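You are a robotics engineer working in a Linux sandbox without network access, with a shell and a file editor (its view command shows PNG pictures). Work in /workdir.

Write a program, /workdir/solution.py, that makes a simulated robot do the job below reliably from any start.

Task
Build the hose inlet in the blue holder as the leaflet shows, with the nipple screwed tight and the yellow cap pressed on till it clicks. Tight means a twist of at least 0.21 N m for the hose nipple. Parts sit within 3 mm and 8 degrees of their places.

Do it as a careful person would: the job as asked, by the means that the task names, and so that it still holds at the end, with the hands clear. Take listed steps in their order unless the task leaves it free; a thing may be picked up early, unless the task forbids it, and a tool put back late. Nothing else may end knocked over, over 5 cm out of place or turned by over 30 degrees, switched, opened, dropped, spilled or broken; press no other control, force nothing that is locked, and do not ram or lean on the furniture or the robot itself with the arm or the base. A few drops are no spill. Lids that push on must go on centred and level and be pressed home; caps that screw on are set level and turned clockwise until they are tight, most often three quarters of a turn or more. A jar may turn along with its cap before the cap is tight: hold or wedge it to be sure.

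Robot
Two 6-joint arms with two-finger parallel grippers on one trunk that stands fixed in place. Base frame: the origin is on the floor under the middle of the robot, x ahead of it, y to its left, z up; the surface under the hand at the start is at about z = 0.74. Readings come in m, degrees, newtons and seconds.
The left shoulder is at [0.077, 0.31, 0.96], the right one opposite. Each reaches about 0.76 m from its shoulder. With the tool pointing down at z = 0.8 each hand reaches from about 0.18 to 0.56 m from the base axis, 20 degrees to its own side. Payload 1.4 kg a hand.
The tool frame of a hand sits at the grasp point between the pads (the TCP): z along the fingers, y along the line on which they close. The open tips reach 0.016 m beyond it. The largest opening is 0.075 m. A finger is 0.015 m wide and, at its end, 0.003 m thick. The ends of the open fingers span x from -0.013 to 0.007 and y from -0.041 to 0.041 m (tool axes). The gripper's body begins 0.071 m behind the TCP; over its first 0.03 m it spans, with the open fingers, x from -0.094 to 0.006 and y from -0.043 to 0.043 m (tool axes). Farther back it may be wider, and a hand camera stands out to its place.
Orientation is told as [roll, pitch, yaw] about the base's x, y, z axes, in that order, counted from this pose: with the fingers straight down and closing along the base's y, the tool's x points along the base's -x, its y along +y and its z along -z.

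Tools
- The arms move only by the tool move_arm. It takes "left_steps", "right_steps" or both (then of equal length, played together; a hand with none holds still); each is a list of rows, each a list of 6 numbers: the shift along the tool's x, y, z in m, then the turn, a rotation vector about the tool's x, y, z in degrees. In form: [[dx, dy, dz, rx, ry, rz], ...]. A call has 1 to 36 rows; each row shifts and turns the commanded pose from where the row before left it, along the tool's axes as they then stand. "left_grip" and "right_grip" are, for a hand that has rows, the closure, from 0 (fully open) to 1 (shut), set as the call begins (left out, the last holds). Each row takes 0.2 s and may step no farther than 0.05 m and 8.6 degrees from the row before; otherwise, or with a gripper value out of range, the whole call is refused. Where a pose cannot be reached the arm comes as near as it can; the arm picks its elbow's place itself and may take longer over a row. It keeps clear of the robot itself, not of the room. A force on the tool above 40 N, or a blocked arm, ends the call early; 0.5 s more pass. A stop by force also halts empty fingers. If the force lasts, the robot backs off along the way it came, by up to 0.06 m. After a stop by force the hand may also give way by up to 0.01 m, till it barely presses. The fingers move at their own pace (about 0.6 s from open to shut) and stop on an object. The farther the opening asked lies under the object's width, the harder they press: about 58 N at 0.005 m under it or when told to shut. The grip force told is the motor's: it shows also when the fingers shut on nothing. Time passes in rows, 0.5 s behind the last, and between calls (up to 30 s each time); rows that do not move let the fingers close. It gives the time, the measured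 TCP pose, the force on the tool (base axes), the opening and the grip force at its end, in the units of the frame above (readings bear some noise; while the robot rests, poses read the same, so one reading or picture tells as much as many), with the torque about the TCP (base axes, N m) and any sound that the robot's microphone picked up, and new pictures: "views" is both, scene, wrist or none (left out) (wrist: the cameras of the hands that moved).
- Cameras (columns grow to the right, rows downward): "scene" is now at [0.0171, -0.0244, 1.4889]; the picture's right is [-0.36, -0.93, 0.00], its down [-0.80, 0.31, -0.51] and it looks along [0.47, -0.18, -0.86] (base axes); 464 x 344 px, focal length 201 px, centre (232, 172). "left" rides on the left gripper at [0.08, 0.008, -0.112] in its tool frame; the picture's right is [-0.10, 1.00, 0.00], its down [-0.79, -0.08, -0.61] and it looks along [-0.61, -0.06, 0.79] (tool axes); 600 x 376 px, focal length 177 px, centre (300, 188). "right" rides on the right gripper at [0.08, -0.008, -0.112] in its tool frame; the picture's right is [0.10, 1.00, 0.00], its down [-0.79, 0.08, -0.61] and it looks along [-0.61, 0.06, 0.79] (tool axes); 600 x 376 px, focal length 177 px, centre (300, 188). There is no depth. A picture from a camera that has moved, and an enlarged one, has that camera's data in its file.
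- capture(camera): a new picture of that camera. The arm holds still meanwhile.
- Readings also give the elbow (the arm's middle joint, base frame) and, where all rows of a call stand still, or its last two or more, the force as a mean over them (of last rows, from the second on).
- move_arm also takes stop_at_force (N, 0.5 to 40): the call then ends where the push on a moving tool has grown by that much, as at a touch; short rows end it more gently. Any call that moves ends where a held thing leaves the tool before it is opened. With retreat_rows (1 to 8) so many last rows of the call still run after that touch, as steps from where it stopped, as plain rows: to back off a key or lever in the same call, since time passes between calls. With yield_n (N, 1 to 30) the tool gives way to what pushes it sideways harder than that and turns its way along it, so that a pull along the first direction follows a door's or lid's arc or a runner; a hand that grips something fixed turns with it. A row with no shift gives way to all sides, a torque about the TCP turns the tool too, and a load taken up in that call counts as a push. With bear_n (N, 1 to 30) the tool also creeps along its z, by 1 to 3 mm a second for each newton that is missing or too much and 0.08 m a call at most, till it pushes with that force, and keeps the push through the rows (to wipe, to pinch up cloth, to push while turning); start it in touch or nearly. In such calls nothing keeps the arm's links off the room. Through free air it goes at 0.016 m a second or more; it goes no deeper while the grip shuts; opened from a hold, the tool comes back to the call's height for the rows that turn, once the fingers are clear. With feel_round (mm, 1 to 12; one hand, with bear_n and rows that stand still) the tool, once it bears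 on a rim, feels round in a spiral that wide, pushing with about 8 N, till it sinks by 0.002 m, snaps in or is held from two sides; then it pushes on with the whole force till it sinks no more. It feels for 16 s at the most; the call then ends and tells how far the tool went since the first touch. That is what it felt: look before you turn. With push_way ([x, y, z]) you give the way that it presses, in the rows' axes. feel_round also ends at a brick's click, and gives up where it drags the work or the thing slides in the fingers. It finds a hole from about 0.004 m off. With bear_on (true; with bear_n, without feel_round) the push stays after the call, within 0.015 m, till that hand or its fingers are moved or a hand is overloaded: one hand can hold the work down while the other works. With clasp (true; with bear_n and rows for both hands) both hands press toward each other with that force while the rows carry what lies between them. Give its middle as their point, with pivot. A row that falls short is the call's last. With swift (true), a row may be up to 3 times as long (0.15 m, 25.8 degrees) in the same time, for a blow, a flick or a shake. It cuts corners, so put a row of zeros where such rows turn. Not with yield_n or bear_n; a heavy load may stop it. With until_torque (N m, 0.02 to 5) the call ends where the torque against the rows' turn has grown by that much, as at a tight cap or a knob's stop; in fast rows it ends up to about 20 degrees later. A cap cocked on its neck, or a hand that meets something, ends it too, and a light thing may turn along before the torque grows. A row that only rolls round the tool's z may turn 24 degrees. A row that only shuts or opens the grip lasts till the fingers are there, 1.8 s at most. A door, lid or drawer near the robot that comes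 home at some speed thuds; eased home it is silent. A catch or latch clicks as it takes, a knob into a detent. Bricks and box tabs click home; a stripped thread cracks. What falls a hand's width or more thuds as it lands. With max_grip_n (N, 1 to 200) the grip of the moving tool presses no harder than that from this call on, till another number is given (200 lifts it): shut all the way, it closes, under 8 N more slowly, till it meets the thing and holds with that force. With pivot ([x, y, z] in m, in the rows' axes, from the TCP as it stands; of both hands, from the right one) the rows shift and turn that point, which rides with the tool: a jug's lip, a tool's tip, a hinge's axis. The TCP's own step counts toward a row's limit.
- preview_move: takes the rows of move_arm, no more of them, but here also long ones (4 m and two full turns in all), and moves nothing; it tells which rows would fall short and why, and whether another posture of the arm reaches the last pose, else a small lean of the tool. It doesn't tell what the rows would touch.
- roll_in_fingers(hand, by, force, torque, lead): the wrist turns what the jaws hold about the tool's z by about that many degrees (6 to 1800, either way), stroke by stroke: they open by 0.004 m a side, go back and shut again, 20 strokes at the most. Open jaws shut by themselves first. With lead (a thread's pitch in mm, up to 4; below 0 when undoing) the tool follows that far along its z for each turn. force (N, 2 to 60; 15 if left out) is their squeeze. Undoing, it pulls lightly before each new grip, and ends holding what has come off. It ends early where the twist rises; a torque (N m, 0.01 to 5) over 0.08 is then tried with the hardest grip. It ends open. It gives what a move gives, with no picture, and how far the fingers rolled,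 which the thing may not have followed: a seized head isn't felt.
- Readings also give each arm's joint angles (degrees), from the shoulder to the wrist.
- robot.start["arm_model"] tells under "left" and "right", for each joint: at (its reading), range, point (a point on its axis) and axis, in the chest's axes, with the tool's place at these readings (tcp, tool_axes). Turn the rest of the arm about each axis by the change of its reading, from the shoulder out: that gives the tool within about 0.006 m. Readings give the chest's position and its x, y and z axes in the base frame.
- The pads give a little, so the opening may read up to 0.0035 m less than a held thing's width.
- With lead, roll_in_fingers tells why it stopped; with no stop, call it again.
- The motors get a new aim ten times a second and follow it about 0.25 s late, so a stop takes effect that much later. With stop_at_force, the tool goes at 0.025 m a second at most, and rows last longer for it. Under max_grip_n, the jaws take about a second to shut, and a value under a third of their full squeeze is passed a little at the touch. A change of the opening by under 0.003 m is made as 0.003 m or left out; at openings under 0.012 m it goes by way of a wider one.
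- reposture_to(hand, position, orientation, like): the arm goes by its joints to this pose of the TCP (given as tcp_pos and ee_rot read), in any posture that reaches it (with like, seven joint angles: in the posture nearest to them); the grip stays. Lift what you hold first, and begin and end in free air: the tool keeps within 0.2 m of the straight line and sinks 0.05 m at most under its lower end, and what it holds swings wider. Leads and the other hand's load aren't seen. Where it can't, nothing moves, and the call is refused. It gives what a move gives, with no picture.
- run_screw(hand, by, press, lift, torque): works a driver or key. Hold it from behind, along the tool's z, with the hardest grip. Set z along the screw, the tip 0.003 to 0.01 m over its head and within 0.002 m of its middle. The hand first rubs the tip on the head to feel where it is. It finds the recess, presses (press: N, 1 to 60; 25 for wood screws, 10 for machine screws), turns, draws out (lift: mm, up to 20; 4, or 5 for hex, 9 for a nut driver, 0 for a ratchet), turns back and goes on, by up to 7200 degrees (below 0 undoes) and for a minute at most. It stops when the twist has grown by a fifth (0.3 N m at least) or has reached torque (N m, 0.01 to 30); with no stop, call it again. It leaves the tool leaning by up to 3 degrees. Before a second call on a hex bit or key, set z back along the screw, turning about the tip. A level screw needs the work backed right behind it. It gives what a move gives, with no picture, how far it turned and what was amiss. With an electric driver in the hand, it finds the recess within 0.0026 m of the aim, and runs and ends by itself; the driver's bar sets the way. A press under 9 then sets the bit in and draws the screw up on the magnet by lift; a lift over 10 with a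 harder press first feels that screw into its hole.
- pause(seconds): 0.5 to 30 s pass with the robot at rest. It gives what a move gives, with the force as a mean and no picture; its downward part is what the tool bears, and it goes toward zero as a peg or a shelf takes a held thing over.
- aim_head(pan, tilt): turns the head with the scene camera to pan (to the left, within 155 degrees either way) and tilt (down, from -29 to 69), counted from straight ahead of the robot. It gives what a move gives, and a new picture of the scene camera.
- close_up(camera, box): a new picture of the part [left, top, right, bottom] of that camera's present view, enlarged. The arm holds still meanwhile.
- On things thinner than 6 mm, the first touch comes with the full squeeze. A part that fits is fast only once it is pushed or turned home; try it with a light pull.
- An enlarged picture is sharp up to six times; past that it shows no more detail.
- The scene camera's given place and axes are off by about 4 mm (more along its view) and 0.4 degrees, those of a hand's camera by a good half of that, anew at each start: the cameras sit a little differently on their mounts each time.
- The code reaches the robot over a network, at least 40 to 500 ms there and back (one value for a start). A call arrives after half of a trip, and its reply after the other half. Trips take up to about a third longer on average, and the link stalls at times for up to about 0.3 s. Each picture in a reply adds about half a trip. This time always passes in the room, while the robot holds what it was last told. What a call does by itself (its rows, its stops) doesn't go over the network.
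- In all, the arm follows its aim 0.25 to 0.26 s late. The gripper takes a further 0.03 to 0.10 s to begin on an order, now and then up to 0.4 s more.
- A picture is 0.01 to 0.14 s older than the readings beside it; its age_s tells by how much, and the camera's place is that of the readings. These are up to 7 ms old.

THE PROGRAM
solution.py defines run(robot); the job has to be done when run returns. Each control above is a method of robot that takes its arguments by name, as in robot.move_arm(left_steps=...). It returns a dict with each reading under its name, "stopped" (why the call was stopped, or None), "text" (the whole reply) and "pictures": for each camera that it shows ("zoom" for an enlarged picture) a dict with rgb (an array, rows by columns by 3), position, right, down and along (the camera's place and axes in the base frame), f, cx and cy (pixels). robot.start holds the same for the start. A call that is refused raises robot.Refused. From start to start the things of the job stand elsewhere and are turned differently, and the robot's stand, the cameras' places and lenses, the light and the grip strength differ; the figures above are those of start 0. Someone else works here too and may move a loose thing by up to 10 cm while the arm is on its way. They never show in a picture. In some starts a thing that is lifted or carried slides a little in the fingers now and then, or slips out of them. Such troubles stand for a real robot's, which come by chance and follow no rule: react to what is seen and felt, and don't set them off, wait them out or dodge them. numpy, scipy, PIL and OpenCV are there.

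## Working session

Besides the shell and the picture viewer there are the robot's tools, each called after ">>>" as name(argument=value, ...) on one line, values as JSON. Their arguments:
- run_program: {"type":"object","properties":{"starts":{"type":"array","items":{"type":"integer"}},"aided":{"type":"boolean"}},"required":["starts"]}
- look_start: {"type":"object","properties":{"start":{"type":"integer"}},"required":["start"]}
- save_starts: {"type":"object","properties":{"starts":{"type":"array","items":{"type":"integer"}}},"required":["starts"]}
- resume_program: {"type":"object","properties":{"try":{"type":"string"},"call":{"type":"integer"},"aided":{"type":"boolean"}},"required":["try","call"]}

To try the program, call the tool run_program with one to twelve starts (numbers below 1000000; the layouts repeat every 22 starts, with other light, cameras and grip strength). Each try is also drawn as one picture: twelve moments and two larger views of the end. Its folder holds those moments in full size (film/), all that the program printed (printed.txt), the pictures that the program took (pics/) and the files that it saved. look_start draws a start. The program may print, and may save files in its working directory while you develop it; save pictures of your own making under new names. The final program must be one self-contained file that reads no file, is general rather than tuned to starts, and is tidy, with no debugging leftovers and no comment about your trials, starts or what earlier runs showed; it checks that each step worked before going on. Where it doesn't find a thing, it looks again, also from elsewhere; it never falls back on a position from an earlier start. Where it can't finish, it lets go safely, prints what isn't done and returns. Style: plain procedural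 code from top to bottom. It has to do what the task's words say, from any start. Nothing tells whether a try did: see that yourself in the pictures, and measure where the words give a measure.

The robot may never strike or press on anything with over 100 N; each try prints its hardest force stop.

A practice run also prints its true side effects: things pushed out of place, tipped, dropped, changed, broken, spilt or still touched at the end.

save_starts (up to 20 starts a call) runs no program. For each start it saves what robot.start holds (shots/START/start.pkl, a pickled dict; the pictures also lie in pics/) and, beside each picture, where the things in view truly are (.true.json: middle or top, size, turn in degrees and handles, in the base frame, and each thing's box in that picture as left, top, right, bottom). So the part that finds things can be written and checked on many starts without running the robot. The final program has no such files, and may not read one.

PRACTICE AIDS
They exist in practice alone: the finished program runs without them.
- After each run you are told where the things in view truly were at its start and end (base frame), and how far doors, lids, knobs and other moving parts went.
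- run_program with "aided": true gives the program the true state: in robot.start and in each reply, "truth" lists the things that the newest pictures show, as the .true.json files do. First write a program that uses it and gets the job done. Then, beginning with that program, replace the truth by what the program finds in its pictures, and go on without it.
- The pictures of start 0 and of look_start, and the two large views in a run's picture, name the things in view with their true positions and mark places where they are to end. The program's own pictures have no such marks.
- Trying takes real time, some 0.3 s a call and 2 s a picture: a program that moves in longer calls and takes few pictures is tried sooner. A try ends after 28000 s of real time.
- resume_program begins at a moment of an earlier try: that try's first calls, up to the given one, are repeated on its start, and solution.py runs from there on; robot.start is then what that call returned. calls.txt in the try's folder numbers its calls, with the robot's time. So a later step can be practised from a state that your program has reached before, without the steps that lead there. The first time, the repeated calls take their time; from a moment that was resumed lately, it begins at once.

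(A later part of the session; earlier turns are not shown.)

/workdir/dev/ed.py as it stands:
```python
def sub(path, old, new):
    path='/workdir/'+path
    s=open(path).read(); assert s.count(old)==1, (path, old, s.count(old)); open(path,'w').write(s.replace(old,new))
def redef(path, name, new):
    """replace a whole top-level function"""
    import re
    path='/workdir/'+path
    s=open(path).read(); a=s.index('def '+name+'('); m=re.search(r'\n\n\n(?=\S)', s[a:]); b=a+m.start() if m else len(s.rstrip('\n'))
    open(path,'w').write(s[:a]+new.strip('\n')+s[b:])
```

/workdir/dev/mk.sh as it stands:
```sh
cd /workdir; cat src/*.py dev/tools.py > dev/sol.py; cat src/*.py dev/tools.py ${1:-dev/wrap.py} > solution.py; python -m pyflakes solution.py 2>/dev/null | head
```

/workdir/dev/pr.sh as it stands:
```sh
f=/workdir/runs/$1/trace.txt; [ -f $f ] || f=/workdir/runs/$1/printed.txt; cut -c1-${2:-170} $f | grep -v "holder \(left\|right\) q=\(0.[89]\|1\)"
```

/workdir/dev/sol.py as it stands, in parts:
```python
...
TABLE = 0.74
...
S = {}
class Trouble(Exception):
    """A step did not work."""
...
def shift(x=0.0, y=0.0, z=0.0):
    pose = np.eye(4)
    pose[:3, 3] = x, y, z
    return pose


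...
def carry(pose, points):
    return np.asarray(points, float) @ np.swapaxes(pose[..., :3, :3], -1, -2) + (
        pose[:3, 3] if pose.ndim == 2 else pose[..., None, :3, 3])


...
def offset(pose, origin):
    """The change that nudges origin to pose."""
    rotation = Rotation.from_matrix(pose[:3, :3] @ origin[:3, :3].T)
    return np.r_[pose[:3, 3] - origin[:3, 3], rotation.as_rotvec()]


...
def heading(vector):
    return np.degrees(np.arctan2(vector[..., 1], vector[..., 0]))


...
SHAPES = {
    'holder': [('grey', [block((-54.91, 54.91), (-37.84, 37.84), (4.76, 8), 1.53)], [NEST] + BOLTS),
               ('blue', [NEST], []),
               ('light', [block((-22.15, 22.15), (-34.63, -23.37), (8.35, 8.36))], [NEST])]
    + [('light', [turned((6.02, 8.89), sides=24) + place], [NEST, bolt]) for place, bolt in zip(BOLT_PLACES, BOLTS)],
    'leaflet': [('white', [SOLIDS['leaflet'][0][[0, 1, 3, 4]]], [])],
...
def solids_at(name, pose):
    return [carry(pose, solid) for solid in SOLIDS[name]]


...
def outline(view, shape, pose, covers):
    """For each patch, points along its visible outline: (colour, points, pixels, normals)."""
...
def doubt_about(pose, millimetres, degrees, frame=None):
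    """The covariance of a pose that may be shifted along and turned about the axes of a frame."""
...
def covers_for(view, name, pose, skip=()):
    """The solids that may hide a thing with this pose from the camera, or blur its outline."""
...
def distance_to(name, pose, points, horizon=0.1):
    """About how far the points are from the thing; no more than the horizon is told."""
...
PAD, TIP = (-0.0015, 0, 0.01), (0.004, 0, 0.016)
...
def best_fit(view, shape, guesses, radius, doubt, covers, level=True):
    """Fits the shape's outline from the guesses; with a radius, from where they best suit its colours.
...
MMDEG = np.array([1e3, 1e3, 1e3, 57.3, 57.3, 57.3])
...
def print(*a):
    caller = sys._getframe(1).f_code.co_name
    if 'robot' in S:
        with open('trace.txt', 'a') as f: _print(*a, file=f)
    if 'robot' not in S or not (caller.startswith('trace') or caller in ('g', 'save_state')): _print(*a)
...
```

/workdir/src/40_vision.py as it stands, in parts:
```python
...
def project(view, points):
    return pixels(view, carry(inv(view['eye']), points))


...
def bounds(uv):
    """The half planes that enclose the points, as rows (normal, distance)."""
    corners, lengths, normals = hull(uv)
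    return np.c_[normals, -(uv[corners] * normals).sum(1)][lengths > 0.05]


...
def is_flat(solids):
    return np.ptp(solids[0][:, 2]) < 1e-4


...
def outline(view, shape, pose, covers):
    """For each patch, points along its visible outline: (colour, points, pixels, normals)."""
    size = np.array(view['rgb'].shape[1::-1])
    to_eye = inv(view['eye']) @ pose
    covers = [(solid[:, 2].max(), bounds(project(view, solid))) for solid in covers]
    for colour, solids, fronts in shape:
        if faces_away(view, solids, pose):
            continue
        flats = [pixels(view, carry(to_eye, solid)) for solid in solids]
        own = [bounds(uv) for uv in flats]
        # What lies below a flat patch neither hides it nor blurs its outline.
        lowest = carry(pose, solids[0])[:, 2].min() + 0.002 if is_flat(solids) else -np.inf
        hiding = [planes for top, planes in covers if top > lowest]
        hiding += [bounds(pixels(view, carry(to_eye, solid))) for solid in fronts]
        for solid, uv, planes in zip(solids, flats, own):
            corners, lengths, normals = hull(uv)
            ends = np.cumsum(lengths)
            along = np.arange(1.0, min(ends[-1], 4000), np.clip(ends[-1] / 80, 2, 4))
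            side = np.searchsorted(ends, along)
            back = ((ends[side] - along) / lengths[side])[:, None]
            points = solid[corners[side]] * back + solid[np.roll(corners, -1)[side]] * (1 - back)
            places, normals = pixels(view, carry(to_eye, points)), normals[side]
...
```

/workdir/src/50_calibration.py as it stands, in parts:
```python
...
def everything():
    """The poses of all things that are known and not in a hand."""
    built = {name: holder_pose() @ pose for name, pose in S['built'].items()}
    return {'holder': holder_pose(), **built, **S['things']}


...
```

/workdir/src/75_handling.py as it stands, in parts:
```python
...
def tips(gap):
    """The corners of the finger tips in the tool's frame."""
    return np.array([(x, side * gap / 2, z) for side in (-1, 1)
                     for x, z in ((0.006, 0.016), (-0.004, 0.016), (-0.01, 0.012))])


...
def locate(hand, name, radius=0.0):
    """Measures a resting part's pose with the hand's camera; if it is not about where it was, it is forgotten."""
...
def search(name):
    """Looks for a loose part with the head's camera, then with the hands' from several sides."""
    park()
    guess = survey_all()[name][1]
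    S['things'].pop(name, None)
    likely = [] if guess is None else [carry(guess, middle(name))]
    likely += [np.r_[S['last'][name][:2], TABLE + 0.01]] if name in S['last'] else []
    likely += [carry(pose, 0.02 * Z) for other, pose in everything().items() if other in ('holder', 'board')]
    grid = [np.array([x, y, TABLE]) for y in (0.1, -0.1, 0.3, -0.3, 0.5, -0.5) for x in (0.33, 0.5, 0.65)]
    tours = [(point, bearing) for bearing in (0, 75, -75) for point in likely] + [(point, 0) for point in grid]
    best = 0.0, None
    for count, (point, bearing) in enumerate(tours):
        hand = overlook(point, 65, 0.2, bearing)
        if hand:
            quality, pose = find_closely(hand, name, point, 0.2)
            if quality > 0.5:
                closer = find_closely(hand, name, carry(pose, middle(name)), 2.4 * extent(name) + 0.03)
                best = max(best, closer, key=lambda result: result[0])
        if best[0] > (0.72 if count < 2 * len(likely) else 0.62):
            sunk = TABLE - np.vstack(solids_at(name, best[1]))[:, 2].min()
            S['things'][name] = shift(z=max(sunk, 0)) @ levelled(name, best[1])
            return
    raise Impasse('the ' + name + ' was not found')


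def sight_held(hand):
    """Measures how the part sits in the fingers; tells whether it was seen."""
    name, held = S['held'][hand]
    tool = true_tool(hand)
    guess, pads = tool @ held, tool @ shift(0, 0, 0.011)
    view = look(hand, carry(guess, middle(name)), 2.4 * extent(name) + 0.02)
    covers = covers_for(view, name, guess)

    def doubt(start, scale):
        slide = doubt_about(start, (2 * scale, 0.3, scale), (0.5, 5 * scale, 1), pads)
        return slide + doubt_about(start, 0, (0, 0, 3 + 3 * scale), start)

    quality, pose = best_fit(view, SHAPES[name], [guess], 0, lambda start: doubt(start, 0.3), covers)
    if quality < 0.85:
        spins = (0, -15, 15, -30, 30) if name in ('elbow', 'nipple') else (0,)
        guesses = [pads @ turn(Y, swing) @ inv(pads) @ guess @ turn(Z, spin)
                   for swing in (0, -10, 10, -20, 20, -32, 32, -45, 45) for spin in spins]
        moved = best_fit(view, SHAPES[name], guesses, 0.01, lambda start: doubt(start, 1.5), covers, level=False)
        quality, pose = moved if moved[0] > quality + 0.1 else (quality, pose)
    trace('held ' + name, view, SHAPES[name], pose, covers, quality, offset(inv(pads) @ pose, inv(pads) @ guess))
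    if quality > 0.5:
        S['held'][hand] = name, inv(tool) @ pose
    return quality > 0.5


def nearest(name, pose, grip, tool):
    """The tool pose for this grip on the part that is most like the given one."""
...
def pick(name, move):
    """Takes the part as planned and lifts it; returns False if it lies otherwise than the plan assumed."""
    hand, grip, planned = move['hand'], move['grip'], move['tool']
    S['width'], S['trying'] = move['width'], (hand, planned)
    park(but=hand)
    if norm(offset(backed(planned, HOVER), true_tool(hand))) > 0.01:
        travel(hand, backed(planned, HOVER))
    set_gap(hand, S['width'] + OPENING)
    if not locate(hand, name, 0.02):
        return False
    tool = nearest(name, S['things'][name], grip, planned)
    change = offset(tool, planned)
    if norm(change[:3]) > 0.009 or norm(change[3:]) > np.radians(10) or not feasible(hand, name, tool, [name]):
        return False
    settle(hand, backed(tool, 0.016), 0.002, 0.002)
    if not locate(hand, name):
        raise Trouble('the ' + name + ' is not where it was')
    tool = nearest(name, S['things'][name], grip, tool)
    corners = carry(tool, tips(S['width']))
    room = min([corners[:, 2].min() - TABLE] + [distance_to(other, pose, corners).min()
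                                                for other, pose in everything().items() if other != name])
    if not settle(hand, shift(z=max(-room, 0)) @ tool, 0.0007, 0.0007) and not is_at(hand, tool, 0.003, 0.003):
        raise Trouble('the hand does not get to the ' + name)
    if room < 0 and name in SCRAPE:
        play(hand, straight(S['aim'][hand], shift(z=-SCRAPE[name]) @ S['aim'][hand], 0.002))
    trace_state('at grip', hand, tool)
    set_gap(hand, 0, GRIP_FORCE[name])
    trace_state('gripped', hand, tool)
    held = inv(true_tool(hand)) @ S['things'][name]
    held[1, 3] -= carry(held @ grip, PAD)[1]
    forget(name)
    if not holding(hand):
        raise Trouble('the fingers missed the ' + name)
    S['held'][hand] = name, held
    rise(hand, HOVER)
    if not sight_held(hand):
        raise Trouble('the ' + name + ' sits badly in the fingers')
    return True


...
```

```bash
cd /workdir && cat > /tmp/t.py <<'E'
import sys,pickle,glob,os; sys.path.insert(0,'dev')
from sol import *
import sol
for d in sorted(glob.glob('runs/03[89]_start*')):
    L=pickle.load(open(d+'/log.pkl','rb')); S.update(pickle.load(open(d+'/state_4.pkl','rb')))
    S['things'].pop('strainer',None)
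    out=[]
    prev=None
    for f in L['fits']:
        if f['what']=='held strainer':
            S['state'][:3]=f['holder'][0,3],f['holder'][1,3],heading(f['holder'][:3,0])
            sol.hand_solids=lambda *a,**k: list(f['covers'][:11])
            guess=f['pose'] if f['q']>0.5 and not (d.endswith('038_start3') and f['n']==58) or prev is None else f['tool']@prev
            pads=f['tool']@shift(0,0,0.011)
            covers=covers_for(f['view'],'strainer',guess)
            def doubt(start, scale=0.3):
                return doubt_about(start, (2 * scale, 0.3, scale), (0.5, 5 * scale, 1), pads)+doubt_about(start, 0, (0, 0, 3 + 3 * scale), start)
            q,pose=best_fit(f['view'],SHAPES['strainer'],[guess],0,doubt,covers)
            n=sum(len(x[1]) for x in outline(f['view'],SHAPES['strainer'],pose,covers))
            o=offset(inv(pads)@pose,inv(pads)@guess)*MMDEG
            out.append('%d:%.2f→%.2f(%d,%.1f,%.1f)'%(f['n'],f['q'],q,n,norm(o[:3]),norm(o[3:5])))
            prev=inv(f['tool'])@pose
    print(d[5:],' '.join(out))
E
python /tmp/t.py
```

```text
038_start10 41:0.92→0.93(227,0.0,0.0) 42:0.94→0.95(197,0.2,0.2) 44:0.95→0.95(193,0.1,0.1) 47:0.99→0.98(180,0.1,0.6) 50:0.99→0.94(171,0.1,1.1) 53:0.99→0.97(175,0.1,0.6)
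038_start11 48:0.82→0.84(212,0.1,0.0) 49:0.79→0.80(229,0.0,0.2) 51:0.80→0.80(231,0.0,0.1) 54:0.77→0.87(203,0.1,0.1) 57:0.87→0.96(176,0.1,0.2) 60:0.88→0.97(176,0.1,0.1)
038_start12 42:0.87→0.87(232,0.1,0.0) 43:0.85→0.85(233,0.0,0.2) 45:0.87→0.87(230,0.0,0.1) 48:0.83→0.92(207,0.1,0.3) 51:0.95→0.94(176,0.1,0.0) 54:0.95→0.94(176,0.1,0.1) 57:0.72→0.97(174,0.0,0.0)
038_start13 43:0.92→0.92(226,0.1,0.2) 44:0.97→0.96(204,0.1,0.1) 46:0.97→0.95(205,0.1,0.1) 49:0.94→0.93(192,0.1,0.2) 52:1.00→0.95(180,0.1,0.6) 55:1.00→0.95(179,0.1,0.6)
038_start14 41:0.88→0.88(226,0.1,0.1) 42:0.97→0.96(197,0.1,0.1) 44:0.97→0.96(196,0.1,0.0) 47:0.96→0.99(181,0.0,0.1) 50:1.00→0.96(171,0.1,0.1) 53:1.00→0.96(171,0.0,0.1) 56:1.00→0.96(171,0.1,0.1) 59:1.00→0.96(172,0.1,0.0) 62:1.00→0.95(171,0.0,0.1) 65:1.00→0.94(172,0.1,0.2) 67:0.96→0.95(228,0.0,0.1) 71:0.91→0.93(238,0.2,0.1) 72:0.94→0.94(199,0.1,0.2) 74:0.93→0.93(203,0.0,0.3) 77:0.96→0.94(192,0.0,0.4) 80:0.99→0.86(165,0.1,0.4) 83:0.99→0.87(164,0.1,0.5)
038_start15 43:0.71→0.75(133,0.2,0.5) 44:0.83→0.83(228,0.0,0.2) 46:0.82→0.82(229,0.1,0.2) 49:0.81→0.91(204,0.1,0.4) 52:0.81→0.97(171,0.0,0.2)
038_start3 58:0.76→0.23(183,0.1,0.1) 59:0.82→0.81(232,0.0,0.0) 63:0.83→0.83(236,0.1,0.2) 64:0.83→0.83(235,0.0,0.0) 66:0.83→0.83(235,0.1,0.0) 69:0.80→0.92(203,0.0,0.1) 72:0.83→1.00(178,0.0,0.1)
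038_start5 41:0.82→0.82(226,0.0,0.1) 42:0.75→0.82(200,0.0,0.3) 44:0.76→0.85(188,0.0,0.1) 47:0.71→0.94(167,0.0,0.0) 50:0.94→0.99(166,0.1,0.1)
038_start6 43:0.92→0.91(229,0.1,0.3) 44:0.94→0.95(193,0.1,0.4) 46:0.94→0.95(194,0.1,0.5) 49:0.99→0.99(183,0.1,1.0) 52:0.00→0.96(149,0.1,0.2) 53:0.94→0.95(229,0.1,0.2) 57:0.93→0.93(227,0.1,0.2) 58:0.88→0.91(186,0.1,0.2) 60:0.88→0.91(185,0.1,0.2) 63:0.97→0.92(181,0.1,0.7) 66:0.00→0.88(151,0.1,0.1) 67:0.93→0.93(224,0.1,0.1) 71:0.90→0.90(229,0.0,0.0) 72:0.92→0.92(233,0.1,0.1) 74:0.88→0.90(226,0.0,0.1) 77:0.87→0.95(193,0.1,0.1) 80:0.94→0.96(179,0.1,0.2) 83:0.94→0.98(179,0.1,0.2)
038_start7 52:0.86→0.86(228,0.1,0.2) 53:0.85→0.85(227,0.1,0.1) 55:0.83→0.83(229,0.0,0.1) 58:0.77→0.89(197,0.0,0.1) 61:0.81→0.89(176,0.0,0.0) 64:0.83→0.88(176,0.0,0.1) 67:0.80→0.88(176,0.0,0.1)
038_start8 51:0.84→0.84(221,0.0,0.0)
038_start9 48:0.81→0.83(230,0.1,0.3) 49:0.80→0.80(230,0.0,0.3) 51:0.79→0.79(231,0.0,0.1) 54:0.79→0.88(209,0.1,0.1) 57:0.99→0.97(173,0.0,0.3) 60:0.81→0.97(172,0.1,0.1) 63:0.80→0.97(172,0.1,0.0)
039_start16 42:0.56→0.00(0,0.0,0.0) 43:0.87→0.85(242,0.1,0.7) 45:0.86→0.85(244,0.2,0.4) 48:0.83→0.87(229,0.1,0.4) 51:0.74→0.94(191,0.1,0.1) 54:0.73→0.94(189,0.1,0.0)
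039_start17 97:0.86→0.86(225,0.1,0.3) 98:0.88→0.89(226,0.1,0.1) 100:0.88→0.87(225,0.0,0.1) 103:0.82→0.95(194,0.1,0.0) 106:0.89→1.00(174,0.1,0.0) 109:0.89→1.00(174,0.1,0.1) 112:0.90→1.00(175,0.1,0.0)
039_start18 42:0.12→0.20(177,0.3,0.1) 43:0.78→0.78(225,0.1,0.4) 47:0.84→0.84(229,0.1,0.1) 48:0.80→0.79(235,0.0,0.1) 50:0.77→0.77(233,0.0,0.1) 53:0.77→0.85(209,0.1,0.2) 56:0.78→0.90(176,0.1,0.1) 59:0.77→0.90(176,0.1,0.1) 62:0.76→0.89(176,0.1,0.1) 65:0.81→0.91(160,0.1,0.1) 68:0.78→0.89(176,0.1,0.1)
039_start19 41:0.95→0.94(226,0.1,0.2) 42:0.94→0.96(194,0.2,0.2) 44:0.94→0.93(197,0.2,0.3) 47:0.96→0.95(189,0.1,0.2) 50:1.00→0.92(161,0.1,0.3) 53:1.00→0.93(161,0.1,0.1)
039_start2 41:0.84→0.84(232,0.1,0.3) 42:0.82→0.82(232,0.1,0.2) 44:0.82→0.82(233,0.0,0.2) 47:0.81→0.90(207,0.0,0.3) 50:0.77→0.97(174,0.0,0.2) 53:0.78→0.97(174,0.0,0.1)
039_start22 43:0.85→0.85(234,0.1,0.1) 44:0.82→0.82(236,0.0,0.0) 46:0.83→0.83(235,0.0,0.0) 49:0.80→0.91(208,0.1,0.1) 52:0.80→0.96(178,0.1,0.1) 55:0.79→0.96(178,0.1,0.0)
039_start23 42:0.87→0.86(225,0.1,0.3) 43:0.85→0.85(228,0.0,0.1) 45:0.84→0.84(228,0.0,0.1) 48:0.82→0.94(198,0.1,0.0) 51:0.82→1.00(171,0.1,0.1) 54:0.81→1.00(173,0.1,0.0)
039_start25 42:0.80→0.89(187,0.2,0.3) 43:0.88→0.88(230,0.1,0.2) 45:0.88→0.87(232,0.1,0.0) 48:0.84→0.94(207,0.1,0.1) 51:0.84→0.94(206,0.1,0.0) 54:0.80→1.00(174,0.1,0.1) 57:0.78→1.00(174,0.1,0.1)
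039_start28 41:0.91→0.91(228,0.1,0.2) 42:0.94→0.95(195,0.1,0.6) 44:0.94→0.94(195,0.1,0.7) 47:0.95→0.94(187,0.1,1.0) 50:0.00→0.95(152,0.1,0.2) 51:0.93→0.92(227,0.1,0.3) 55:0.92→0.92(234,0.1,0.2) 56:0.95→0.96(202,0.2,0.2) 58:0.95→0.95(200,0.2,0.2) 61:0.95→0.96(190,0.2,0.0) 64:1.00→0.95(175,0.1,0.6) 67:1.00→0.94(171,0.1,0.9) 70:1.00→0.94(174,0.1,1.2) 73:0.97→0.96(169,0.1,1.2)
039_start29 41:0.92→0.90(229,0.1,0.1) 42:0.87→0.86(228,0.1,0.1) 44:0.83→0.85(225,0.1,0.1) 47:0.76→0.84(199,0.2,0.1) 50:0.86→0.90(178,0.1,0.0) 53:0.87→0.91(178,0.1,0.0) 56:0.87→0.91(178,0.1,0.0)
039_start36 50:0.88→0.90(219,0.1,0.1) 51:0.95→0.95(190,0.1,0.1) 53:0.97→0.96(190,0.0,0.1) 56:0.94→0.98(178,0.1,0.1) 59:1.00→0.98(163,0.1,0.6) 62:1.00→0.97(165,0.1,0.9) 65:1.00→0.97(166,0.1,1.0)
039_start8 41:0.87→0.85(224,0.1,0.2) 42:0.84→0.83(223,0.0,0.0) 44:0.84→0.83(223,0.0,0.1) 47:0.75→0.87(187,0.1,0.1) 50:0.83→0.91(171,0.1,0.1)
```

```bash
cd /workdir && cat > /tmp/e.py <<'E'
import sys; sys.path.insert(0,'dev')
from ed import *
sub('src/40_vision.py', """    covers = [(solid[:, 2].max(), bounds(project(view, solid))) for solid in covers]
""", """    covers = [(solid[:, 2].max(), norm(solid.mean(0) - view['eye'][:3, 3]), bounds(project(view, solid)))
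              for solid in covers]
""")
sub('src/40_vision.py', """        # What lies below a flat patch neither hides it nor blurs its outline.
        lowest = carry(pose, solids[0])[:, 2].min() + 0.002 if is_flat(solids) else -np.inf
        hiding = [planes for top, planes in covers if top > lowest]
""", """        # A flat patch lies within its thing, so that what is below or behind it does not blur its outline.
        lowest, farthest = carry(pose, solids[0])[:, 2].min(), norm(carry(to_eye, solids[0]), axis=1).max()
        hiding = [planes for top, distance, planes in covers
                  if not is_flat(solids) or top > lowest + 0.002 and distance < farthest + 0.008]
""")
sub('src/75_handling.py', """        quality, pose = moved if moved[0] > quality + 0.1 else (quality, pose)
""", """        quality, pose = moved if moved[0] > min(max(quality + 0.1, 0.7), quality + 0.25) else (quality, pose)
""")
sub('src/75_handling.py', """    if quality > 0.5:
        S['held'][hand] = name, inv(tool) @ pose
    return quality > 0.5
""", """    if quality > 0.4:
        S['held'][hand] = name, inv(tool) @ pose
    return quality > 0.4
""")
sub('src/75_handling.py', """    if not locate(hand, name, 0.02):
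        return False
""", """    if not locate(hand, name, 0.02):
        S['failed'].append(S['trying'])
        return False
""")
sub('src/75_handling.py', """    tool = nearest(name, S['things'][name], grip, tool)
    corners = carry(tool, tips(S['width']))
    room = min([corners[:, 2].min() - TABLE] + [distance_to(other, pose, corners).min()
                                                for other, pose in everything().items() if other != name])
""", """    tool = shift(*carry(nearest(name, S['things'][name], grip, tool), PAD) - carry(tool, PAD)) @ tool
    # A part that seems to lie under the bench's top shows how far the arm's height is off here.
    sunk = max(TABLE - np.vstack(solids_at(name, S['things'][name]))[:, 2].min(), 0)
    corners = carry(tool, tips(S['width'])) + min(sunk, 0.003) * Z
    room = min([corners[:, 2].min() - TABLE] + [distance_to(other, pose, corners).min()
                                                for other, pose in everything().items() if other != name])
""")
sub('src/75_handling.py', """    if not sight_held(hand):
        raise Trouble('the ' + name + ' sits badly in the fingers')
    return True
""", """    sight_held(hand)
    return True
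""")
E
python /tmp/e.py && sh dev/mk.sh && python /tmp/t.py | grep -o "[0-9]*:[0-9.]*→0\.[0-7][0-9]([^)]*)"
```

```text
43:0.71→0.79(199,0.1,0.4)
58:0.76→0.23(183,0.1,0.1)
51:0.79→0.79(231,0.0,0.1)
42:0.12→0.20(177,0.3,0.1)
43:0.78→0.78(225,0.1,0.4)
48:0.80→0.79(235,0.0,0.1)
50:0.77→0.77(233,0.0,0.1)
```

```bash
cd /workdir && cat dev/plantest.py; sed -n '/^def feasible/,$p' src/70_planning.py; cat dev/mk.sh dev/wrap.py
```

```text
import sys, os; os.environ['OMP_NUM_THREADS']='1'; os.environ['OPENBLAS_NUM_THREADS']='1'; sys.path.insert(0,'dev')
import sol
from sol import *
from multiprocessing import Pool
K={'elbow':4,'strainer':4,'gasket':3,'nipple':2,'cap':1}
def one(a):
    run,name,li,seed=a
    rng=np.random.default_rng(seed)
    S.clear(); S.update(pickle.load(open(f'runs/{run}/state_{K[name]}.pkl','rb'))); S['failed']=[]
    if name=='elbow': S['built']={}
    S['things'].pop(name,None)
    while True:
        p=np.array([rng.uniform(0.27,0.66),rng.uniform(-0.42,0.33),TABLE])
        if min(distance_to(o,q,p[None]+0.005*Z)[0] for o,q in everything().items())>extent(name)*0.8: break
    S['things'][name]=resting(name,LEANS[name][li],p,np.array([rng.uniform(0,360)]))[0]
    out=[]
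    sol.trace_plan=lambda n,total,*a: out.append(total)
    t=time.process_time()
    try: plan(name,entry(name)@shift(z=-CARRIED_DEPTH[name]))
    except Trouble: out.append(np.inf)
    return run,name,li,p[:2].round(2),round(float(heading(S['things'][name][:3,2 if name!='elbow' else 0]))),round(out[0],1),round(time.process_time()-t,1)
if __name__=='__main__':
    runs=['038_start3','038_start5','038_start12','038_start14']
    names=sys.argv[2:] or ORDER
    jobs=[(runs[k%4],n,li,k*100+li) for n in names for li in range(len(LEANS[n])) if not os.environ.get('L') or str(li) in os.environ['L'] for k in range(int(sys.argv[1]))]
    with Pool() as P: R=P.map(one,jobs,1)
    for n in names:
        for li in range(len(LEANS[n])):
            r=[x for x in R if x[1]==n and x[2]==li]
            if r: print(n,li,'costs',[float(x[5]) for x in r],'cpu max',max(x[6] for x in r))
            for x in r:
                if np.isinf(x[5]): print('     FAIL',x)
def feasible(hand, name, tool, skip):
    """Whether the hand can still get to this pose and away from it."""
    room, height = clearance(hand, shift(z=SCRAPE.get(name, 0)) @ tool[None], S['width'] + OPENING, skip)
    return min(leeway(hand, tool), leeway(hand, backed(tool, 0.02))) > 2 and min(room[0], height[0]) > -0.003


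cd /workdir; cat src/*.py dev/tools.py > dev/sol.py; cat src/*.py dev/tools.py ${1:-dev/wrap.py} > solution.py; python -m pyflakes solution.py 2>/dev/null | head
_run = run
def run(robot):
    dev_run(robot, _run)
    sys.stdout.flush()
```

```bash
cd /workdir && time L=12 python dev/plantest.py 24 nipple
```

```text
nipple 1 costs [9.2, 11.3, 6.3, 6.0, 7.5, 6.9, 6.2, 10.7, 7.3, 6.9, 6.6, 9.9, 7.6, 6.3, 9.6, 9.4, 6.9, 6.8, 9.1, 11.1, 9.3, 7.8, 5.9, 6.0] cpu max 13.3
nipple 2 costs [9.0, 9.2, 10.9, 12.9, 9.1, 9.2, 9.1, 10.3, 17.3, 9.1, 9.7, 9.1, 9.0, 9.3, 10.7, 9.8, 14.9, 9.9, 9.9, 9.0, 11.3, 9.2, 9.8, 10.2] cpu max 13.7
real	4m33.187s
user	8m40.870s
sys	0m6.192s
```

```bash
cd /workdir && sh dev/mk.sh
```

```text
(no output)
```

>>> run_program(starts=[16,38,39,40,41,24,26,27,30,31,32,33])

```text
start 16: the program ran to its end; ended at 778 s after 506 calls; force stops 0; side effects: none; picture: runs/040_start16/film.png
truly, at the start (base frame, m): inlet elbow middle [0.443, -0.268, 0.761], turned -36.0 degrees; mesh strainer middle [0.603, 0.02, 0.747], turned -67.0 degrees; fibre gasket middle [0.437, 0.074, 0.761], turned -72.0 degrees; hose nipple middle [0.525, -0.102, 0.753], turned -39.0 degrees; dust cap middle [0.415, -0.375, 0.75], turned -7.0 degrees; inlet parts board middle [0.437, 0.074, 0.751], turned -72.0 degrees
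truly, at the end (base frame, m): inlet elbow middle [0.45, -0.163, 0.781], turned -92.0 degrees; hose nipple middle [0.45, -0.15, 0.819], turned 70.0 degrees; dust cap middle [0.45, -0.15, 0.838], turned 43.0 degrees
Done: elbow into the holder
Done: strainer into the elbow
Done: gasket onto the strainer
The nipple is tightened to about 0.40 N m.
Done: nipple screwed tight
Done: cap pressed on
cpu 58.6

start 38: the program ran to its end; ended at 662 s after 511 calls; force stops 0; side effects: none; picture: runs/040_start38/film.png
truly, at the start (base frame, m): inlet elbow middle [0.443, -0.268, 0.761], turned -36.0 degrees; mesh strainer middle [0.603, 0.02, 0.747], turned -67.0 degrees; fibre gasket middle [0.437, 0.074, 0.761], turned -72.0 degrees; hose nipple middle [0.525, -0.102, 0.753], turned -39.0 degrees; dust cap middle [0.415, -0.375, 0.75], turned -7.0 degrees; inlet parts board middle [0.437, 0.074, 0.751], turned -72.0 degrees
truly, at the end (base frame, m): inlet elbow middle [0.449, -0.163, 0.781], turned -92.0 degrees; mesh strainer middle [0.45, -0.15, 0.783], turned -85.0 degrees; fibre gasket middle [0.451, -0.15, 0.792], turned -109.0 degrees; hose nipple middle [0.45, -0.15, 0.819], turned 68.0 degrees; dust cap middle [0.45, -0.15, 0.838], turned 39.0 degrees
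Done: elbow into the holder
Done: strainer into the elbow
Done: gasket onto the strainer
The nipple is tightened to about 0.45 N m.
Done: nipple screwed tight
Done: cap pressed on
cpu 59.1

start 39: the program ran to its end; ended at 1255 s after 1012 calls; force stops 0; side effects: none; picture: runs/040_start39/film.png
truly, at the start (base frame, m): inlet elbow middle [0.366, -0.215, 0.761], turned 25.0 degrees; hose nipple middle [0.441, -0.138, 0.753], turned -16.0 degrees; dust cap middle [0.549, -0.331, 0.75], turned 155.0 degrees; inlet parts board middle [0.551, 0.022, 0.751], turned -81.0 degrees
truly, at the end (base frame, m): inlet elbow middle [0.5, -0.162, 0.781], turned -90.0 degrees; hose nipple middle [0.435, -0.165, 0.752], turned -47.0 degrees; dust cap middle [0.549, -0.331, 0.75], turned 155.0 degrees
Trying again: the nipple slipped from the fingers
Done: elbow into the holder
Trying again: the fingers missed the strainer
Done: strainer into the elbow
Given up: the gasket was not found
Not done: gasket onto the strainer, nipple screwed tight, cap pressed on
cpu 181.5

start 40: the program ran to its end; ended at 1039 s after 520 calls; force stops 0; side effects: none; picture: runs/040_start40/film.png
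truly, at the start (base frame, m): inlet elbow middle [0.446, -0.076, 0.761], turned 88.0 degrees; mesh strainer middle [0.503, -0.164, 0.747], turned -69.0 degrees; fibre gasket middle [0.449, 0.07, 0.761], turned -81.0 degrees; hose nipple middle [0.675, -0.01, 0.753], turned 2.0 degrees; dust cap middle [0.546, -0.341, 0.75], turned -118.0 degrees; inlet parts board middle [0.449, 0.07, 0.751], turned -81.0 degrees
truly, at the end (base frame, m): inlet elbow middle [0.55, -0.113, 0.781], turned -90.0 degrees; mesh strainer middle [0.551, -0.101, 0.783], turned 1.0 degrees; fibre gasket middle [0.55, -0.1, 0.792], turned -93.0 degrees; hose nipple middle [0.675, -0.01, 0.753], turned 2.0 degrees; dust cap middle [0.546, -0.341, 0.75], turned -118.0 degrees
Done: elbow into the holder
Trying again: the strainer cannot be seen against the holder
Letting go: there is no way to take the strainer
Done: strainer into the elbow
Done: gasket onto the strainer
Trying again: there is no way to take the nipple
Trying again: there is no way to take the nipple
Trying again: there is no way to take the nipple
Trying again: there is no way to take the nipple
Trying again: there is no way to take the nipple
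Trying again: there is no way to take the nipple
Trying again: there is no way to take the nipple
Trying again: there is no way to take the nipple
Trying again: there is no way to take the nipple
Trying again: there is no way to take the nipple
Trying again: there is no way to take the nipple
Trying again: there is no way to take the nipple
Trying again: there is no way to take the nipple
Trying again: there is no way to take the nipple
Trying again: there is no way to take the nipple
Trying again: there is no way to take the nipple
Given up: the nipple could not be put in
Not done: nipple screwed tight, cap pressed on
cpu 265.5

start 41: the program ran to its end; ended at 881 s after 564 calls; force stops 0; side effects: none; picture: runs/040_start41/film.png
truly, at the start (base frame, m): inlet elbow middle [0.545, -0.437, 0.761], turned 146.0 degrees; mesh strainer middle [0.402, 0.012, 0.747], turned 90.0 degrees; hose nipple middle [0.386, 0.109, 0.753], turned -106.0 degrees; dust cap middle [0.545, -0.134, 0.75], turned -175.0 degrees; inlet parts board middle [0.54, 0.113, 0.751], turned -101.0 degrees
truly, at the end (base frame, m): inlet elbow middle [0.449, -0.113, 0.781], turned -93.0 degrees; mesh strainer middle [0.45, -0.1, 0.783], turned 72.0 degrees; hose nipple middle [0.45, -0.1, 0.819], turned 26.0 degrees; dust cap middle [0.45, -0.1, 0.838], turned -156.0 degrees
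Done: elbow into the holder
Done: strainer into the elbow
Done: gasket onto the strainer
Trying again: the nipple slipped from the fingers
The nipple is tightened to about 0.41 N m.
Done: nipple screwed tight
Done: cap pressed on
cpu 76.7

start 24: the program ran to its end; ended at 866 s after 533 calls; force stops 0; side effects: none; picture: runs/040_start24/film.png
truly, at the start (base frame, m): inlet elbow middle [0.512, -0.115, 0.761], turned 78.0 degrees; mesh strainer middle [0.571, -0.092, 0.747], turned 23.0 degrees; fibre gasket middle [0.354, 0.09, 0.761], turned -91.0 degrees; hose nipple middle [0.574, 0.178, 0.753], turned 48.0 degrees; dust cap middle [0.6, -0.017, 0.75], turned -152.0 degrees; inlet parts board middle [0.354, 0.09, 0.751], turned -91.0 degrees
truly, at the end (base frame, m): inlet elbow middle [0.449, -0.013, 0.781], turned -92.0 degrees; fibre gasket middle [0.449, 0.0, 0.792], turned -17.0 degrees; hose nipple middle [0.45, 0.0, 0.819], turned -53.0 degrees; dust cap middle [0.45, 0.0, 0.839], turned -137.0 degrees
Done: elbow into the holder
Done: strainer into the elbow
Done: gasket onto the strainer
The nipple is tightened to about 0.42 N m.
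Done: nipple screwed tight
Done: cap pressed on
cpu 73.0

start 26: the program ran to its end; ended at 964 s after 580 calls; force stops 0; side effects: none; picture: runs/040_start26/film.png
truly, at the start (base frame, m): inlet elbow middle [0.516, -0.06, 0.761], turned -27.0 degrees; mesh strainer middle [0.591, 0.021, 0.747], turned 20.0 degrees; fibre gasket middle [0.531, 0.283, 0.761], turned -62.0 degrees; hose nipple middle [0.587, 0.089, 0.753], turned 131.0 degrees; inlet parts board middle [0.531, 0.283, 0.751], turned -62.0 degrees; leaflet middle [0.741, 0.005, 0.873], turned -93.0 degrees
truly, at the end (base frame, m): inlet elbow middle [0.45, 0.037, 0.781], turned -92.0 degrees; hose nipple middle [0.45, 0.05, 0.819], turned 10.0 degrees; dust cap middle [0.45, 0.05, 0.838], turned 149.0 degrees
Done: elbow into the holder
Done: strainer into the elbow
Done: gasket onto the strainer
Trying again: the nipple slipped from the fingers
The nipple is tightened to about 0.39 N m.
Done: nipple screwed tight
Done: cap pressed on
cpu 89.2

start 27: the program ran to its end; ended at 753 s after 550 calls; force stops 0; side effects: none; picture: runs/040_start27/film.png
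truly, at the start (base frame, m): inlet elbow middle [0.59, -0.183, 0.761], turned -70.0 degrees; mesh strainer middle [0.487, 0.106, 0.747], turned -26.0 degrees; fibre gasket middle [0.45, 0.22, 0.761], turned -128.0 degrees; hose nipple middle [0.596, -0.06, 0.753], turned -25.0 degrees; dust cap middle [0.47, -0.248, 0.75], turned -108.0 degrees; inlet parts board middle [0.45, 0.22, 0.751], turned -128.0 degrees
truly, at the end (base frame, m): inlet elbow middle [0.5, -0.013, 0.781], turned -92.0 degrees; mesh strainer middle [0.5, 0.0, 0.783], turned -46.0 degrees; hose nipple middle [0.5, 0.0, 0.819], turned 53.0 degrees; dust cap middle [0.5, 0.0, 0.838], turned -138.0 degrees
Done: elbow into the holder
Done: strainer into the elbow
Done: gasket onto the strainer
The nipple is tightened to about 0.42 N m.
Done: nipple screwed tight
Done: cap pressed on
cpu 66.7

start 30: the program ran to its end; ended at 633 s after 510 calls; force stops 0; side effects: none; picture: runs/040_start30/film.png
truly, at the start (base frame, m): inlet elbow middle [0.594, -0.101, 0.761], turned -180.0 degrees; mesh strainer middle [0.394, -0.131, 0.747], turned 85.0 degrees; fibre gasket middle [0.488, 0.128, 0.761], turned -122.0 degrees; hose nipple middle [0.64, -0.013, 0.753], turned -121.0 degrees; dust cap middle [0.529, -0.203, 0.75], turned 31.0 degrees; inlet parts board middle [0.488, 0.128, 0.751], turned -122.0 degrees
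truly, at the end (base frame, m): inlet elbow middle [0.499, -0.063, 0.781], turned -93.0 degrees; mesh strainer middle [0.5, -0.05, 0.783], turned 21.0 degrees; fibre gasket middle [0.501, -0.05, 0.792], turned -158.0 degrees; hose nipple middle [0.5, -0.05, 0.819], turned 129.0 degrees; dust cap middle [0.5, -0.05, 0.838], turned 47.0 degrees
Done: elbow into the holder
Done: strainer into the elbow
Done: gasket onto the strainer
The nipple is tightened to about 0.44 N m.
Done: nipple screwed tight
Done: cap pressed on
cpu 51.2

start 31: the program ran to its end; ended at 738 s after 588 calls; force stops 0; side effects: none; picture: runs/040_start31/film.png
truly, at the start (base frame, m): inlet elbow middle [0.552, -0.409, 0.761], turned 50.0 degrees; mesh strainer middle [0.538, 0.152, 0.747], turned -3.0 degrees; fibre gasket middle [0.389, 0.064, 0.761], turned -91.0 degrees; hose nipple middle [0.442, 0.108, 0.753], turned -128.0 degrees; dust cap middle [0.481, -0.151, 0.75], turned 121.0 degrees; inlet parts board middle [0.389, 0.064, 0.751], turned -91.0 degrees
truly, at the end (base frame, m): inlet elbow middle [0.499, -0.063, 0.781], turned -93.0 degrees; fibre gasket middle [0.5, -0.05, 0.792], turned -80.0 degrees; hose nipple middle [0.5, -0.05, 0.819], turned 144.0 degrees; dust cap middle [0.5, -0.05, 0.838], turned 136.0 degrees
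Done: elbow into the holder
Done: strainer into the elbow
Done: gasket onto the strainer
The nipple is tightened to about 0.43 N m.
Done: nipple screwed tight
Done: cap pressed on
cpu 78.3

start 32: the program ran to its end; ended at 689 s after 522 calls; force stops 0; side effects: none; picture: runs/040_start32/film.png
truly, at the start (base frame, m): inlet elbow middle [0.514, -0.085, 0.761], turned -87.0 degrees; mesh strainer middle [0.328, 0.061, 0.747], turned -40.0 degrees; fibre gasket middle [0.375, -0.057, 0.761], turned -117.0 degrees; hose nipple middle [0.582, -0.024, 0.753], turned -10.0 degrees; dust cap middle [0.492, -0.385, 0.75], turned -72.0 degrees; inlet parts board middle [0.375, -0.057, 0.751], turned -117.0 degrees
truly, at the end (base frame, m): inlet elbow middle [0.449, -0.163, 0.781], turned -93.0 degrees; mesh strainer middle [0.45, -0.151, 0.783], turned 75.0 degrees; hose nipple middle [0.45, -0.15, 0.819], turned 40.0 degrees; dust cap middle [0.45, -0.15, 0.838], turned -80.0 degrees
Done: elbow into the holder
Done: strainer into the elbow
Done: gasket onto the strainer
The nipple is tightened to about 0.39 N m.
Done: nipple screwed tight
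Done: cap pressed on
cpu 55.3

start 33: the program ran to its end; ended at 1146 s after 629 calls; force stops 0; side effects: none; picture: runs/040_start33/film.png
truly, at the start (base frame, m): inlet elbow middle [0.655, -0.065, 0.761], turned 28.0 degrees; mesh strainer middle [0.396, -0.119, 0.747], turned -55.0 degrees; fibre gasket middle [0.397, 0.0, 0.761], turned -122.0 degrees; hose nipple middle [0.451, 0.184, 0.753], turned -21.0 degrees; dust cap middle [0.444, -0.211, 0.75], turned -29.0 degrees; inlet parts board middle [0.397, 0.0, 0.751], turned -122.0 degrees
truly, at the end (base frame, m): inlet elbow middle [0.5, -0.112, 0.781], turned -92.0 degrees; mesh strainer middle [0.5, -0.1, 0.783], turned -13.0 degrees; fibre gasket middle [0.501, -0.099, 0.792], turned -85.0 degrees; hose nipple middle [0.5, -0.1, 0.819], turned 99.0 degrees; dust cap middle [0.5, -0.1, 0.838], turned 34.0 degrees
Trying again: the elbow slipped from the fingers
Done: elbow into the holder
Done: strainer into the elbow
Done: gasket onto the strainer
The nipple is tightened to about 0.39 N m.
Done: nipple screwed tight
Done: cap pressed on
cpu 112.3
```

```bash
cd /workdir && sh dev/pr.sh 040_start39 170 | grep -v "line_up\|inlet right\|depth" | head -150 | cut -c1-150 | awk '/sought/{n++; if(n>14 && n%6) next} {print}'
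```

```text
  [1] c4 leaflet scene q=1.00 
  [2] c5 holder scene q=0.80 [-0.3  0.  -2.3  0.3  0.5  0.8]
  [3] c6 board scene q=0.90 
  [4] c7 nipple scene q=0.81 
  [5] c8 gasket scene q=0.85 
  [6] c10 elbow scene q=0.88 
  [7] c12 cap scene q=0.98 
  [8] c29 fingers left q=0.97 [ 0.6 -1.  -2.  -0.2  0.1  0.1]
  [10] c32 holder left q=0.67 [-1.5 -0.3  1.1 -0.1  0.1  0.4]
  [12] c36 holder left q=0.48 [ 0.2 -2.  -1.7  0.8  1.4 -2.3]
  [13] c37 holder left q=0.40 [ 1.6  9.5  0.9 -0.4  0.4 -0.4]
  [15] c43 fingers right q=0.97 [-3.5 -0.7  0.5  0.1 -0.  -0.1]
  [18] c48 holder right q=0.77 [-0.1  2.4 -0.2  0.1 -0.2  0.2]
  [21] c54 board scene q=0.90 
  [22] c55 elbow scene q=0.87 
  [23] c55 nipple scene q=0.84 
  [24] c56 gasket scene q=0.85 
  [25] c58 cap scene q=0.99 
  plan nipple cost 0.8 st 8/76 rank 1 slant -90 from [ 0.437 -0.155  0.762] tilt 1 to [ 0.323 -0.12   0.763] tilt 0
  [26] c81 nipple right q=0.95 [ 0.   0.6 -0.  -2.   1.2 -0.1]
  [27] c84 nipple right q=0.94 [-0.9  0.8  0.5  1.3 -1.   0.1]
  c87 at grip: off [-0.6 -0.3 -0.4  0.   0.2  0.1] lead [-0.6 -0.2 -1.8 -0.4  0.2 -0.2] F [-3.5, -0.6, 0.6] M [0.0, 0.0, -0.02] gap 0.0256 grip 0.1
  c88 gripped: off [-0.3 -2.3 -0.8 -0.3  0.2 -0.4] lead [-0.9  1.8 -1.5 -0.1  0.2  0.2] F [-2.1, -1.6, 0.2] M [0.06, -0.03, -0.02] gap 0.012 grip 34.5
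  c91 move_arm !! stopped in row 8 (right hand): the held thing left the tool; the commanded pose is now the []
Trying again: the nipple slipped from the fingers
  [28] c94 board scene q=0.90 
  [29] c95 elbow scene q=0.87 
  [30] c95 nipple scene q=0.78 
  [31] c96 gasket scene q=0.85 
  [32] c98 cap scene q=0.99 
  [33] c119 sought nipple right q=0.87 
  [34] c120 sought nipple right q=0.83 
  plan elbow cost 0.4 st 1/2 rank 0 slant 5 from [ 0.354 -0.222  0.786] tilt 5 to [ 0.501 -0.148  0.806] tilt 5
  [35] c123 elbow right q=0.98 [-0.4 -0.6 -0.1  0.   0.4  0.6]
  [36] c126 elbow right q=0.94 [-0.  -0.7  0.   0.1  0.2 -0.3]
  c130 at grip: off [-0.6 -0.   0.1 -0.1 -0.   0. ] lead [-0.3 -0.1 -1.6  0.1  0.3  0.1] F [-0.9, 0.8, 0.0] M [0.03, 0.03, -0.01] gap 0.038 grip 0.0
  c131 gripped: off [-0.9 -0.  -0.3 -0.   0.1  0.1] lead [-0.  -0.1 -1.2  0.1  0.2  0.1] F [-0.6, 0.6, 0.5] M [-0.01, 0.0, 0.01] gap 0.0244 grip 31.1
  [37] c135 held elbow right q=0.98 [ 0.1 -0.2  0.1  0.   0.1  0.1]
  [38] c137 held elbow right q=0.96 [-0.1  0.4 -0.2 -0.2  0.2 -0.3]
  [40] c139 held elbow right q=0.93 [ 0.1 -0.3  0.   0.1  0.1  0.1]
  [42] c142 held elbow right q=0.76 [ 0.  -0.1  0.  -0.   0.  -0.1]
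  [44] c145 held elbow right q=0.57 [-0.   0.  -0.  -0.1  0.  -0. ]
c162 NOTE elbow seated leans False
Done: elbow into the holder
STATE 4 call 162
  plan strainer cost 12.3 st 12/41 rank 2 slant -50 from [ 0.544 -0.14   0.758] tilt 25 to [ 0.32  -0.185  0.758] tilt 27
  [47] c165 strainer right q=0.66 [10.3 20.2  1.6  2.3 -7.9  3.6]
  plan strainer cost 10.5 st 12/77 rank 0 slant -60 from [ 0.546 -0.122  0.76 ] tilt 23 to [ 0.32  -0.192  0.761] tilt 16
  [48] c168 strainer right q=0.52 [ -5.  -11.1   1.    1.9  -8.2 -12. ]
  [49] c170 board scene q=0.90 
  [50] c171 gasket scene q=0.86 
  [51] c172 nipple scene q=0.84 
  [52] c172 cap scene q=0.98 
  [53] c194 sought strainer right q=0.54 
  [54] c195 sought strainer right q=0.48 
  [55] c197 sought strainer right q=0.51 
  [56] c198 sought strainer right q=0.45 
  [57] c200 sought strainer right q=0.00 
  [58] c202 sought strainer right q=0.00 
  [59] c204 sought strainer right q=0.46 
  [60] c206 sought strainer right q=0.00 
  [61] c208 sought strainer right q=0.57 
  [62] c209 sought strainer right q=0.47 
  [63] c211 sought strainer right q=0.65 
  [64] c212 sought strainer right q=0.58 
  [68] c219 sought strainer right q=0.83 
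  plan strainer cost 8.7 st 13/41 rank 0 slant 75 from [ 0.445 -0.142  0.762] tilt 15 to [ 0.325 -0.189  0.762] tilt 2
  [70] c223 strainer right q=0.86 [ 3.1  7.3  1.3 -7.1  3.7  2.1]
  plan strainer cost 9.4 st 13/77 rank 0 slant 90 from [ 0.445 -0.14   0.761] tilt 17 to [ 0.321 -0.181  0.761] tilt 14
  [71] c226 strainer right q=0.98 [ 3.   0.6 -1.3  9.7 -6.3 -5. ]
  plan strainer cost 8.9 st 13/41 rank 0 slant 75 from [ 0.452 -0.135  0.763] tilt 15 to [ 0.325 -0.189  0.762] tilt 2
  [72] c229 strainer right q=0.88 [-1.   0.2  0.2 -2.5  1.4  1.2]
  [73] c231 strainer right q=0.82 [-0.9  0.3  0.3 -3.   1.2  2.4]
  c234 at grip: off [ 0.5  0.3 -0.3  0.  -0.3 -0.3] lead [-0.4 -1.4 -1.4 -0.4  0.3  0.2] F [0.2, -0.3, 1.1] M [0.02, 0.04, -0.05] gap 0.0304 grip 0.1
  c235 gripped: off [ 3.9 -2.6  0.5 -1.1 -0.8 -0.1] lead [-3.7  1.5 -2.3  0.7  0.9 -0. ] F [-0.4, 0.7, 1.5] M [0.01, -0.03, 0.01] gap 0.0 grip 0.1
Trying again: the fingers missed the strainer
  [74] c243 board scene q=0.90 
  [75] c244 gasket scene q=0.86 
  [76] c245 nipple scene q=0.82 
  [77] c245 cap scene q=0.98 
  [82] c274 sought strainer right q=0.00 
  plan strainer cost 1.9 st 1/2 rank 0 slant 15 from [ 0.533 -0.138  0.776] tilt 15 to [ 0.501 -0.15   0.821] tilt 15
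  [86] c282 strainer right q=0.98 [ 0.1 -0.3 -0.4 -0.   0.   2.2]
  [87] c285 strainer right q=0.99 [-0.3 -0.7  0.  -0.  -0.   0.3]
  c287 at grip: off [-0.4  0.1  0.5  0.1 -0.  -0.3] lead [ 0.  -0.4 -2.4 -0.1  0.3  0.2] F [0.0, -0.5, 0.4] M [0.02, 0.04, 0.0] gap 0.031 grip 0.2
  c288 gripped: off [-1.5  1.2 -0.9 -0.1  0.5 -0.1] lead [ 1.  -1.4 -1.1 -0.  -0.1 -0. ] F [-1.3, -0.7, 0.5] M [0.01, 0.02, 0.03] gap 0.0172 grip 13.0
  [88] c292 held strainer right q=0.87 [ 1.2  0.   0.3  0.1 -0.5  0. ]
  [89] c294 held strainer right q=0.83 [-0.   0.1 -0.1  0.1  0.2  0.6]
  [91] c296 held strainer right q=0.84 [-0.1 -0.1 -0.   0.  -0.1 -0.1]
  [94] c300 held strainer right q=0.92 [ 0.1 -0.  -0.1  0.2  0.   0.5]
  [97] c312 held strainer right q=0.99 [ 0.  -0.  -0.1  0.2  0.1  0.8]
  [100] c318 held strainer right q=0.99 [ 0.1  0.  -0.1 -0.   0.1 -0.2]
  [104] c328 socket strainer ring 1.00 outside 0.000
c328 NOTE strainer seated leans False
Done: strainer into the elbow
STATE 3 call 328
  plan gasket cost 3.8 st 1/5 rank 0 slant 35 from [0.548 0.02  0.774] tilt 35 to [ 0.497 -0.15   0.82 ] tilt 35
  [105] c331 gasket right q=1.00 [-1.9  2.2  2.7  0.4 -0.1 -0.9]
  [106] c333 gasket right q=1.00 [-0.5  0.2  0.2  0.6 -0.6 -0.3]
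  c334 at grip: off [-0.2  0.   0.6  0.2  0.   0.1] lead [-1.4  0.9 -2.6 -0.2  0.4  0.1] F [-4.6, -3.3, 1.0] M [-0.02, -0.04, -0.02] gap 0.0312 grip 0
  c335 gripped: off [-1.4  0.3 -3.8 -0.1  0.5  0. ] lead [-0.2  0.6  1.7  0.1 -0.   0.2] F [0.6, -0.2, -1.0] M [-0.01, 0.0, -0.02] gap 0.0168 grip 10.
  [107] c339 held gasket right q=1.00 [-0.5 -1.4 -0.6 -1.1 -1.5 -1. ]
  [108] c341 held gasket right q=1.00 [0.6 0.1 0.1 0.  0.2 0.3]
  [110] c343 held gasket right q=1.00 [-0.  0.  0. -0. -0.  0.]
  [113] c348 held gasket right q=0.91 [-0.3 -0.5 -0.  -0.1 -0.  -0.2]
  [116] c353 held gasket right q=1.00 [-0.   0.3  0.   0.1 -0.   0.4]
  [120] c363 socket gasket ring 0.57 outside 0.375
c363 NOTE gasket askew leans False
c363 NOTE inlet_grip right tilt 10.0 sweep 0
  [125] c382 socket gasket ring 0.69 outside 0.221
c382 NOTE gasket askew leans False
c382 NOTE inlet_grip right tilt 10.0 sweep 0
  [130] c404 socket gasket ring 0.65 outside 0.244
c404 NOTE gasket askew leans False
c404 NOTE inlet_grip right tilt 10.0 sweep 0
  [135] c425 socket gasket ring 0.67 outside 0.292
c425 NOTE gasket askew leans False
c425 NOTE inlet_grip right tilt 10.0 sweep 0
  [140] c446 socket gasket ring 0.70 outside 0.221
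c446 NOTE gasket askew leans False
c446 NOTE inlet_grip right tilt 10.0 sweep 0
  [145] c466 socket gasket ring 0.65 outside 0.245
c466 NOTE gasket askew leans False
c466 NOTE inlet_grip right tilt 10.0 sweep 0
  [150] c486 socket gasket ring 0.69 outside 0.294
c486 NOTE gasket askew leans False
c486 NOTE inlet_grip right tilt 10.0 sweep 0
  [155] c505 socket gasket ring 0.70 outside 0.220
c505 NOTE gasket askew leans False
c505 NOTE inlet_grip right tilt 10.0 sweep 0
  [158] c521 board scene q=0.91 
  [159] c522 nipple scene q=0.79 
  [160] c522 cap scene q=0.99 
  [163] c547 sought gasket right q=0.25 
```

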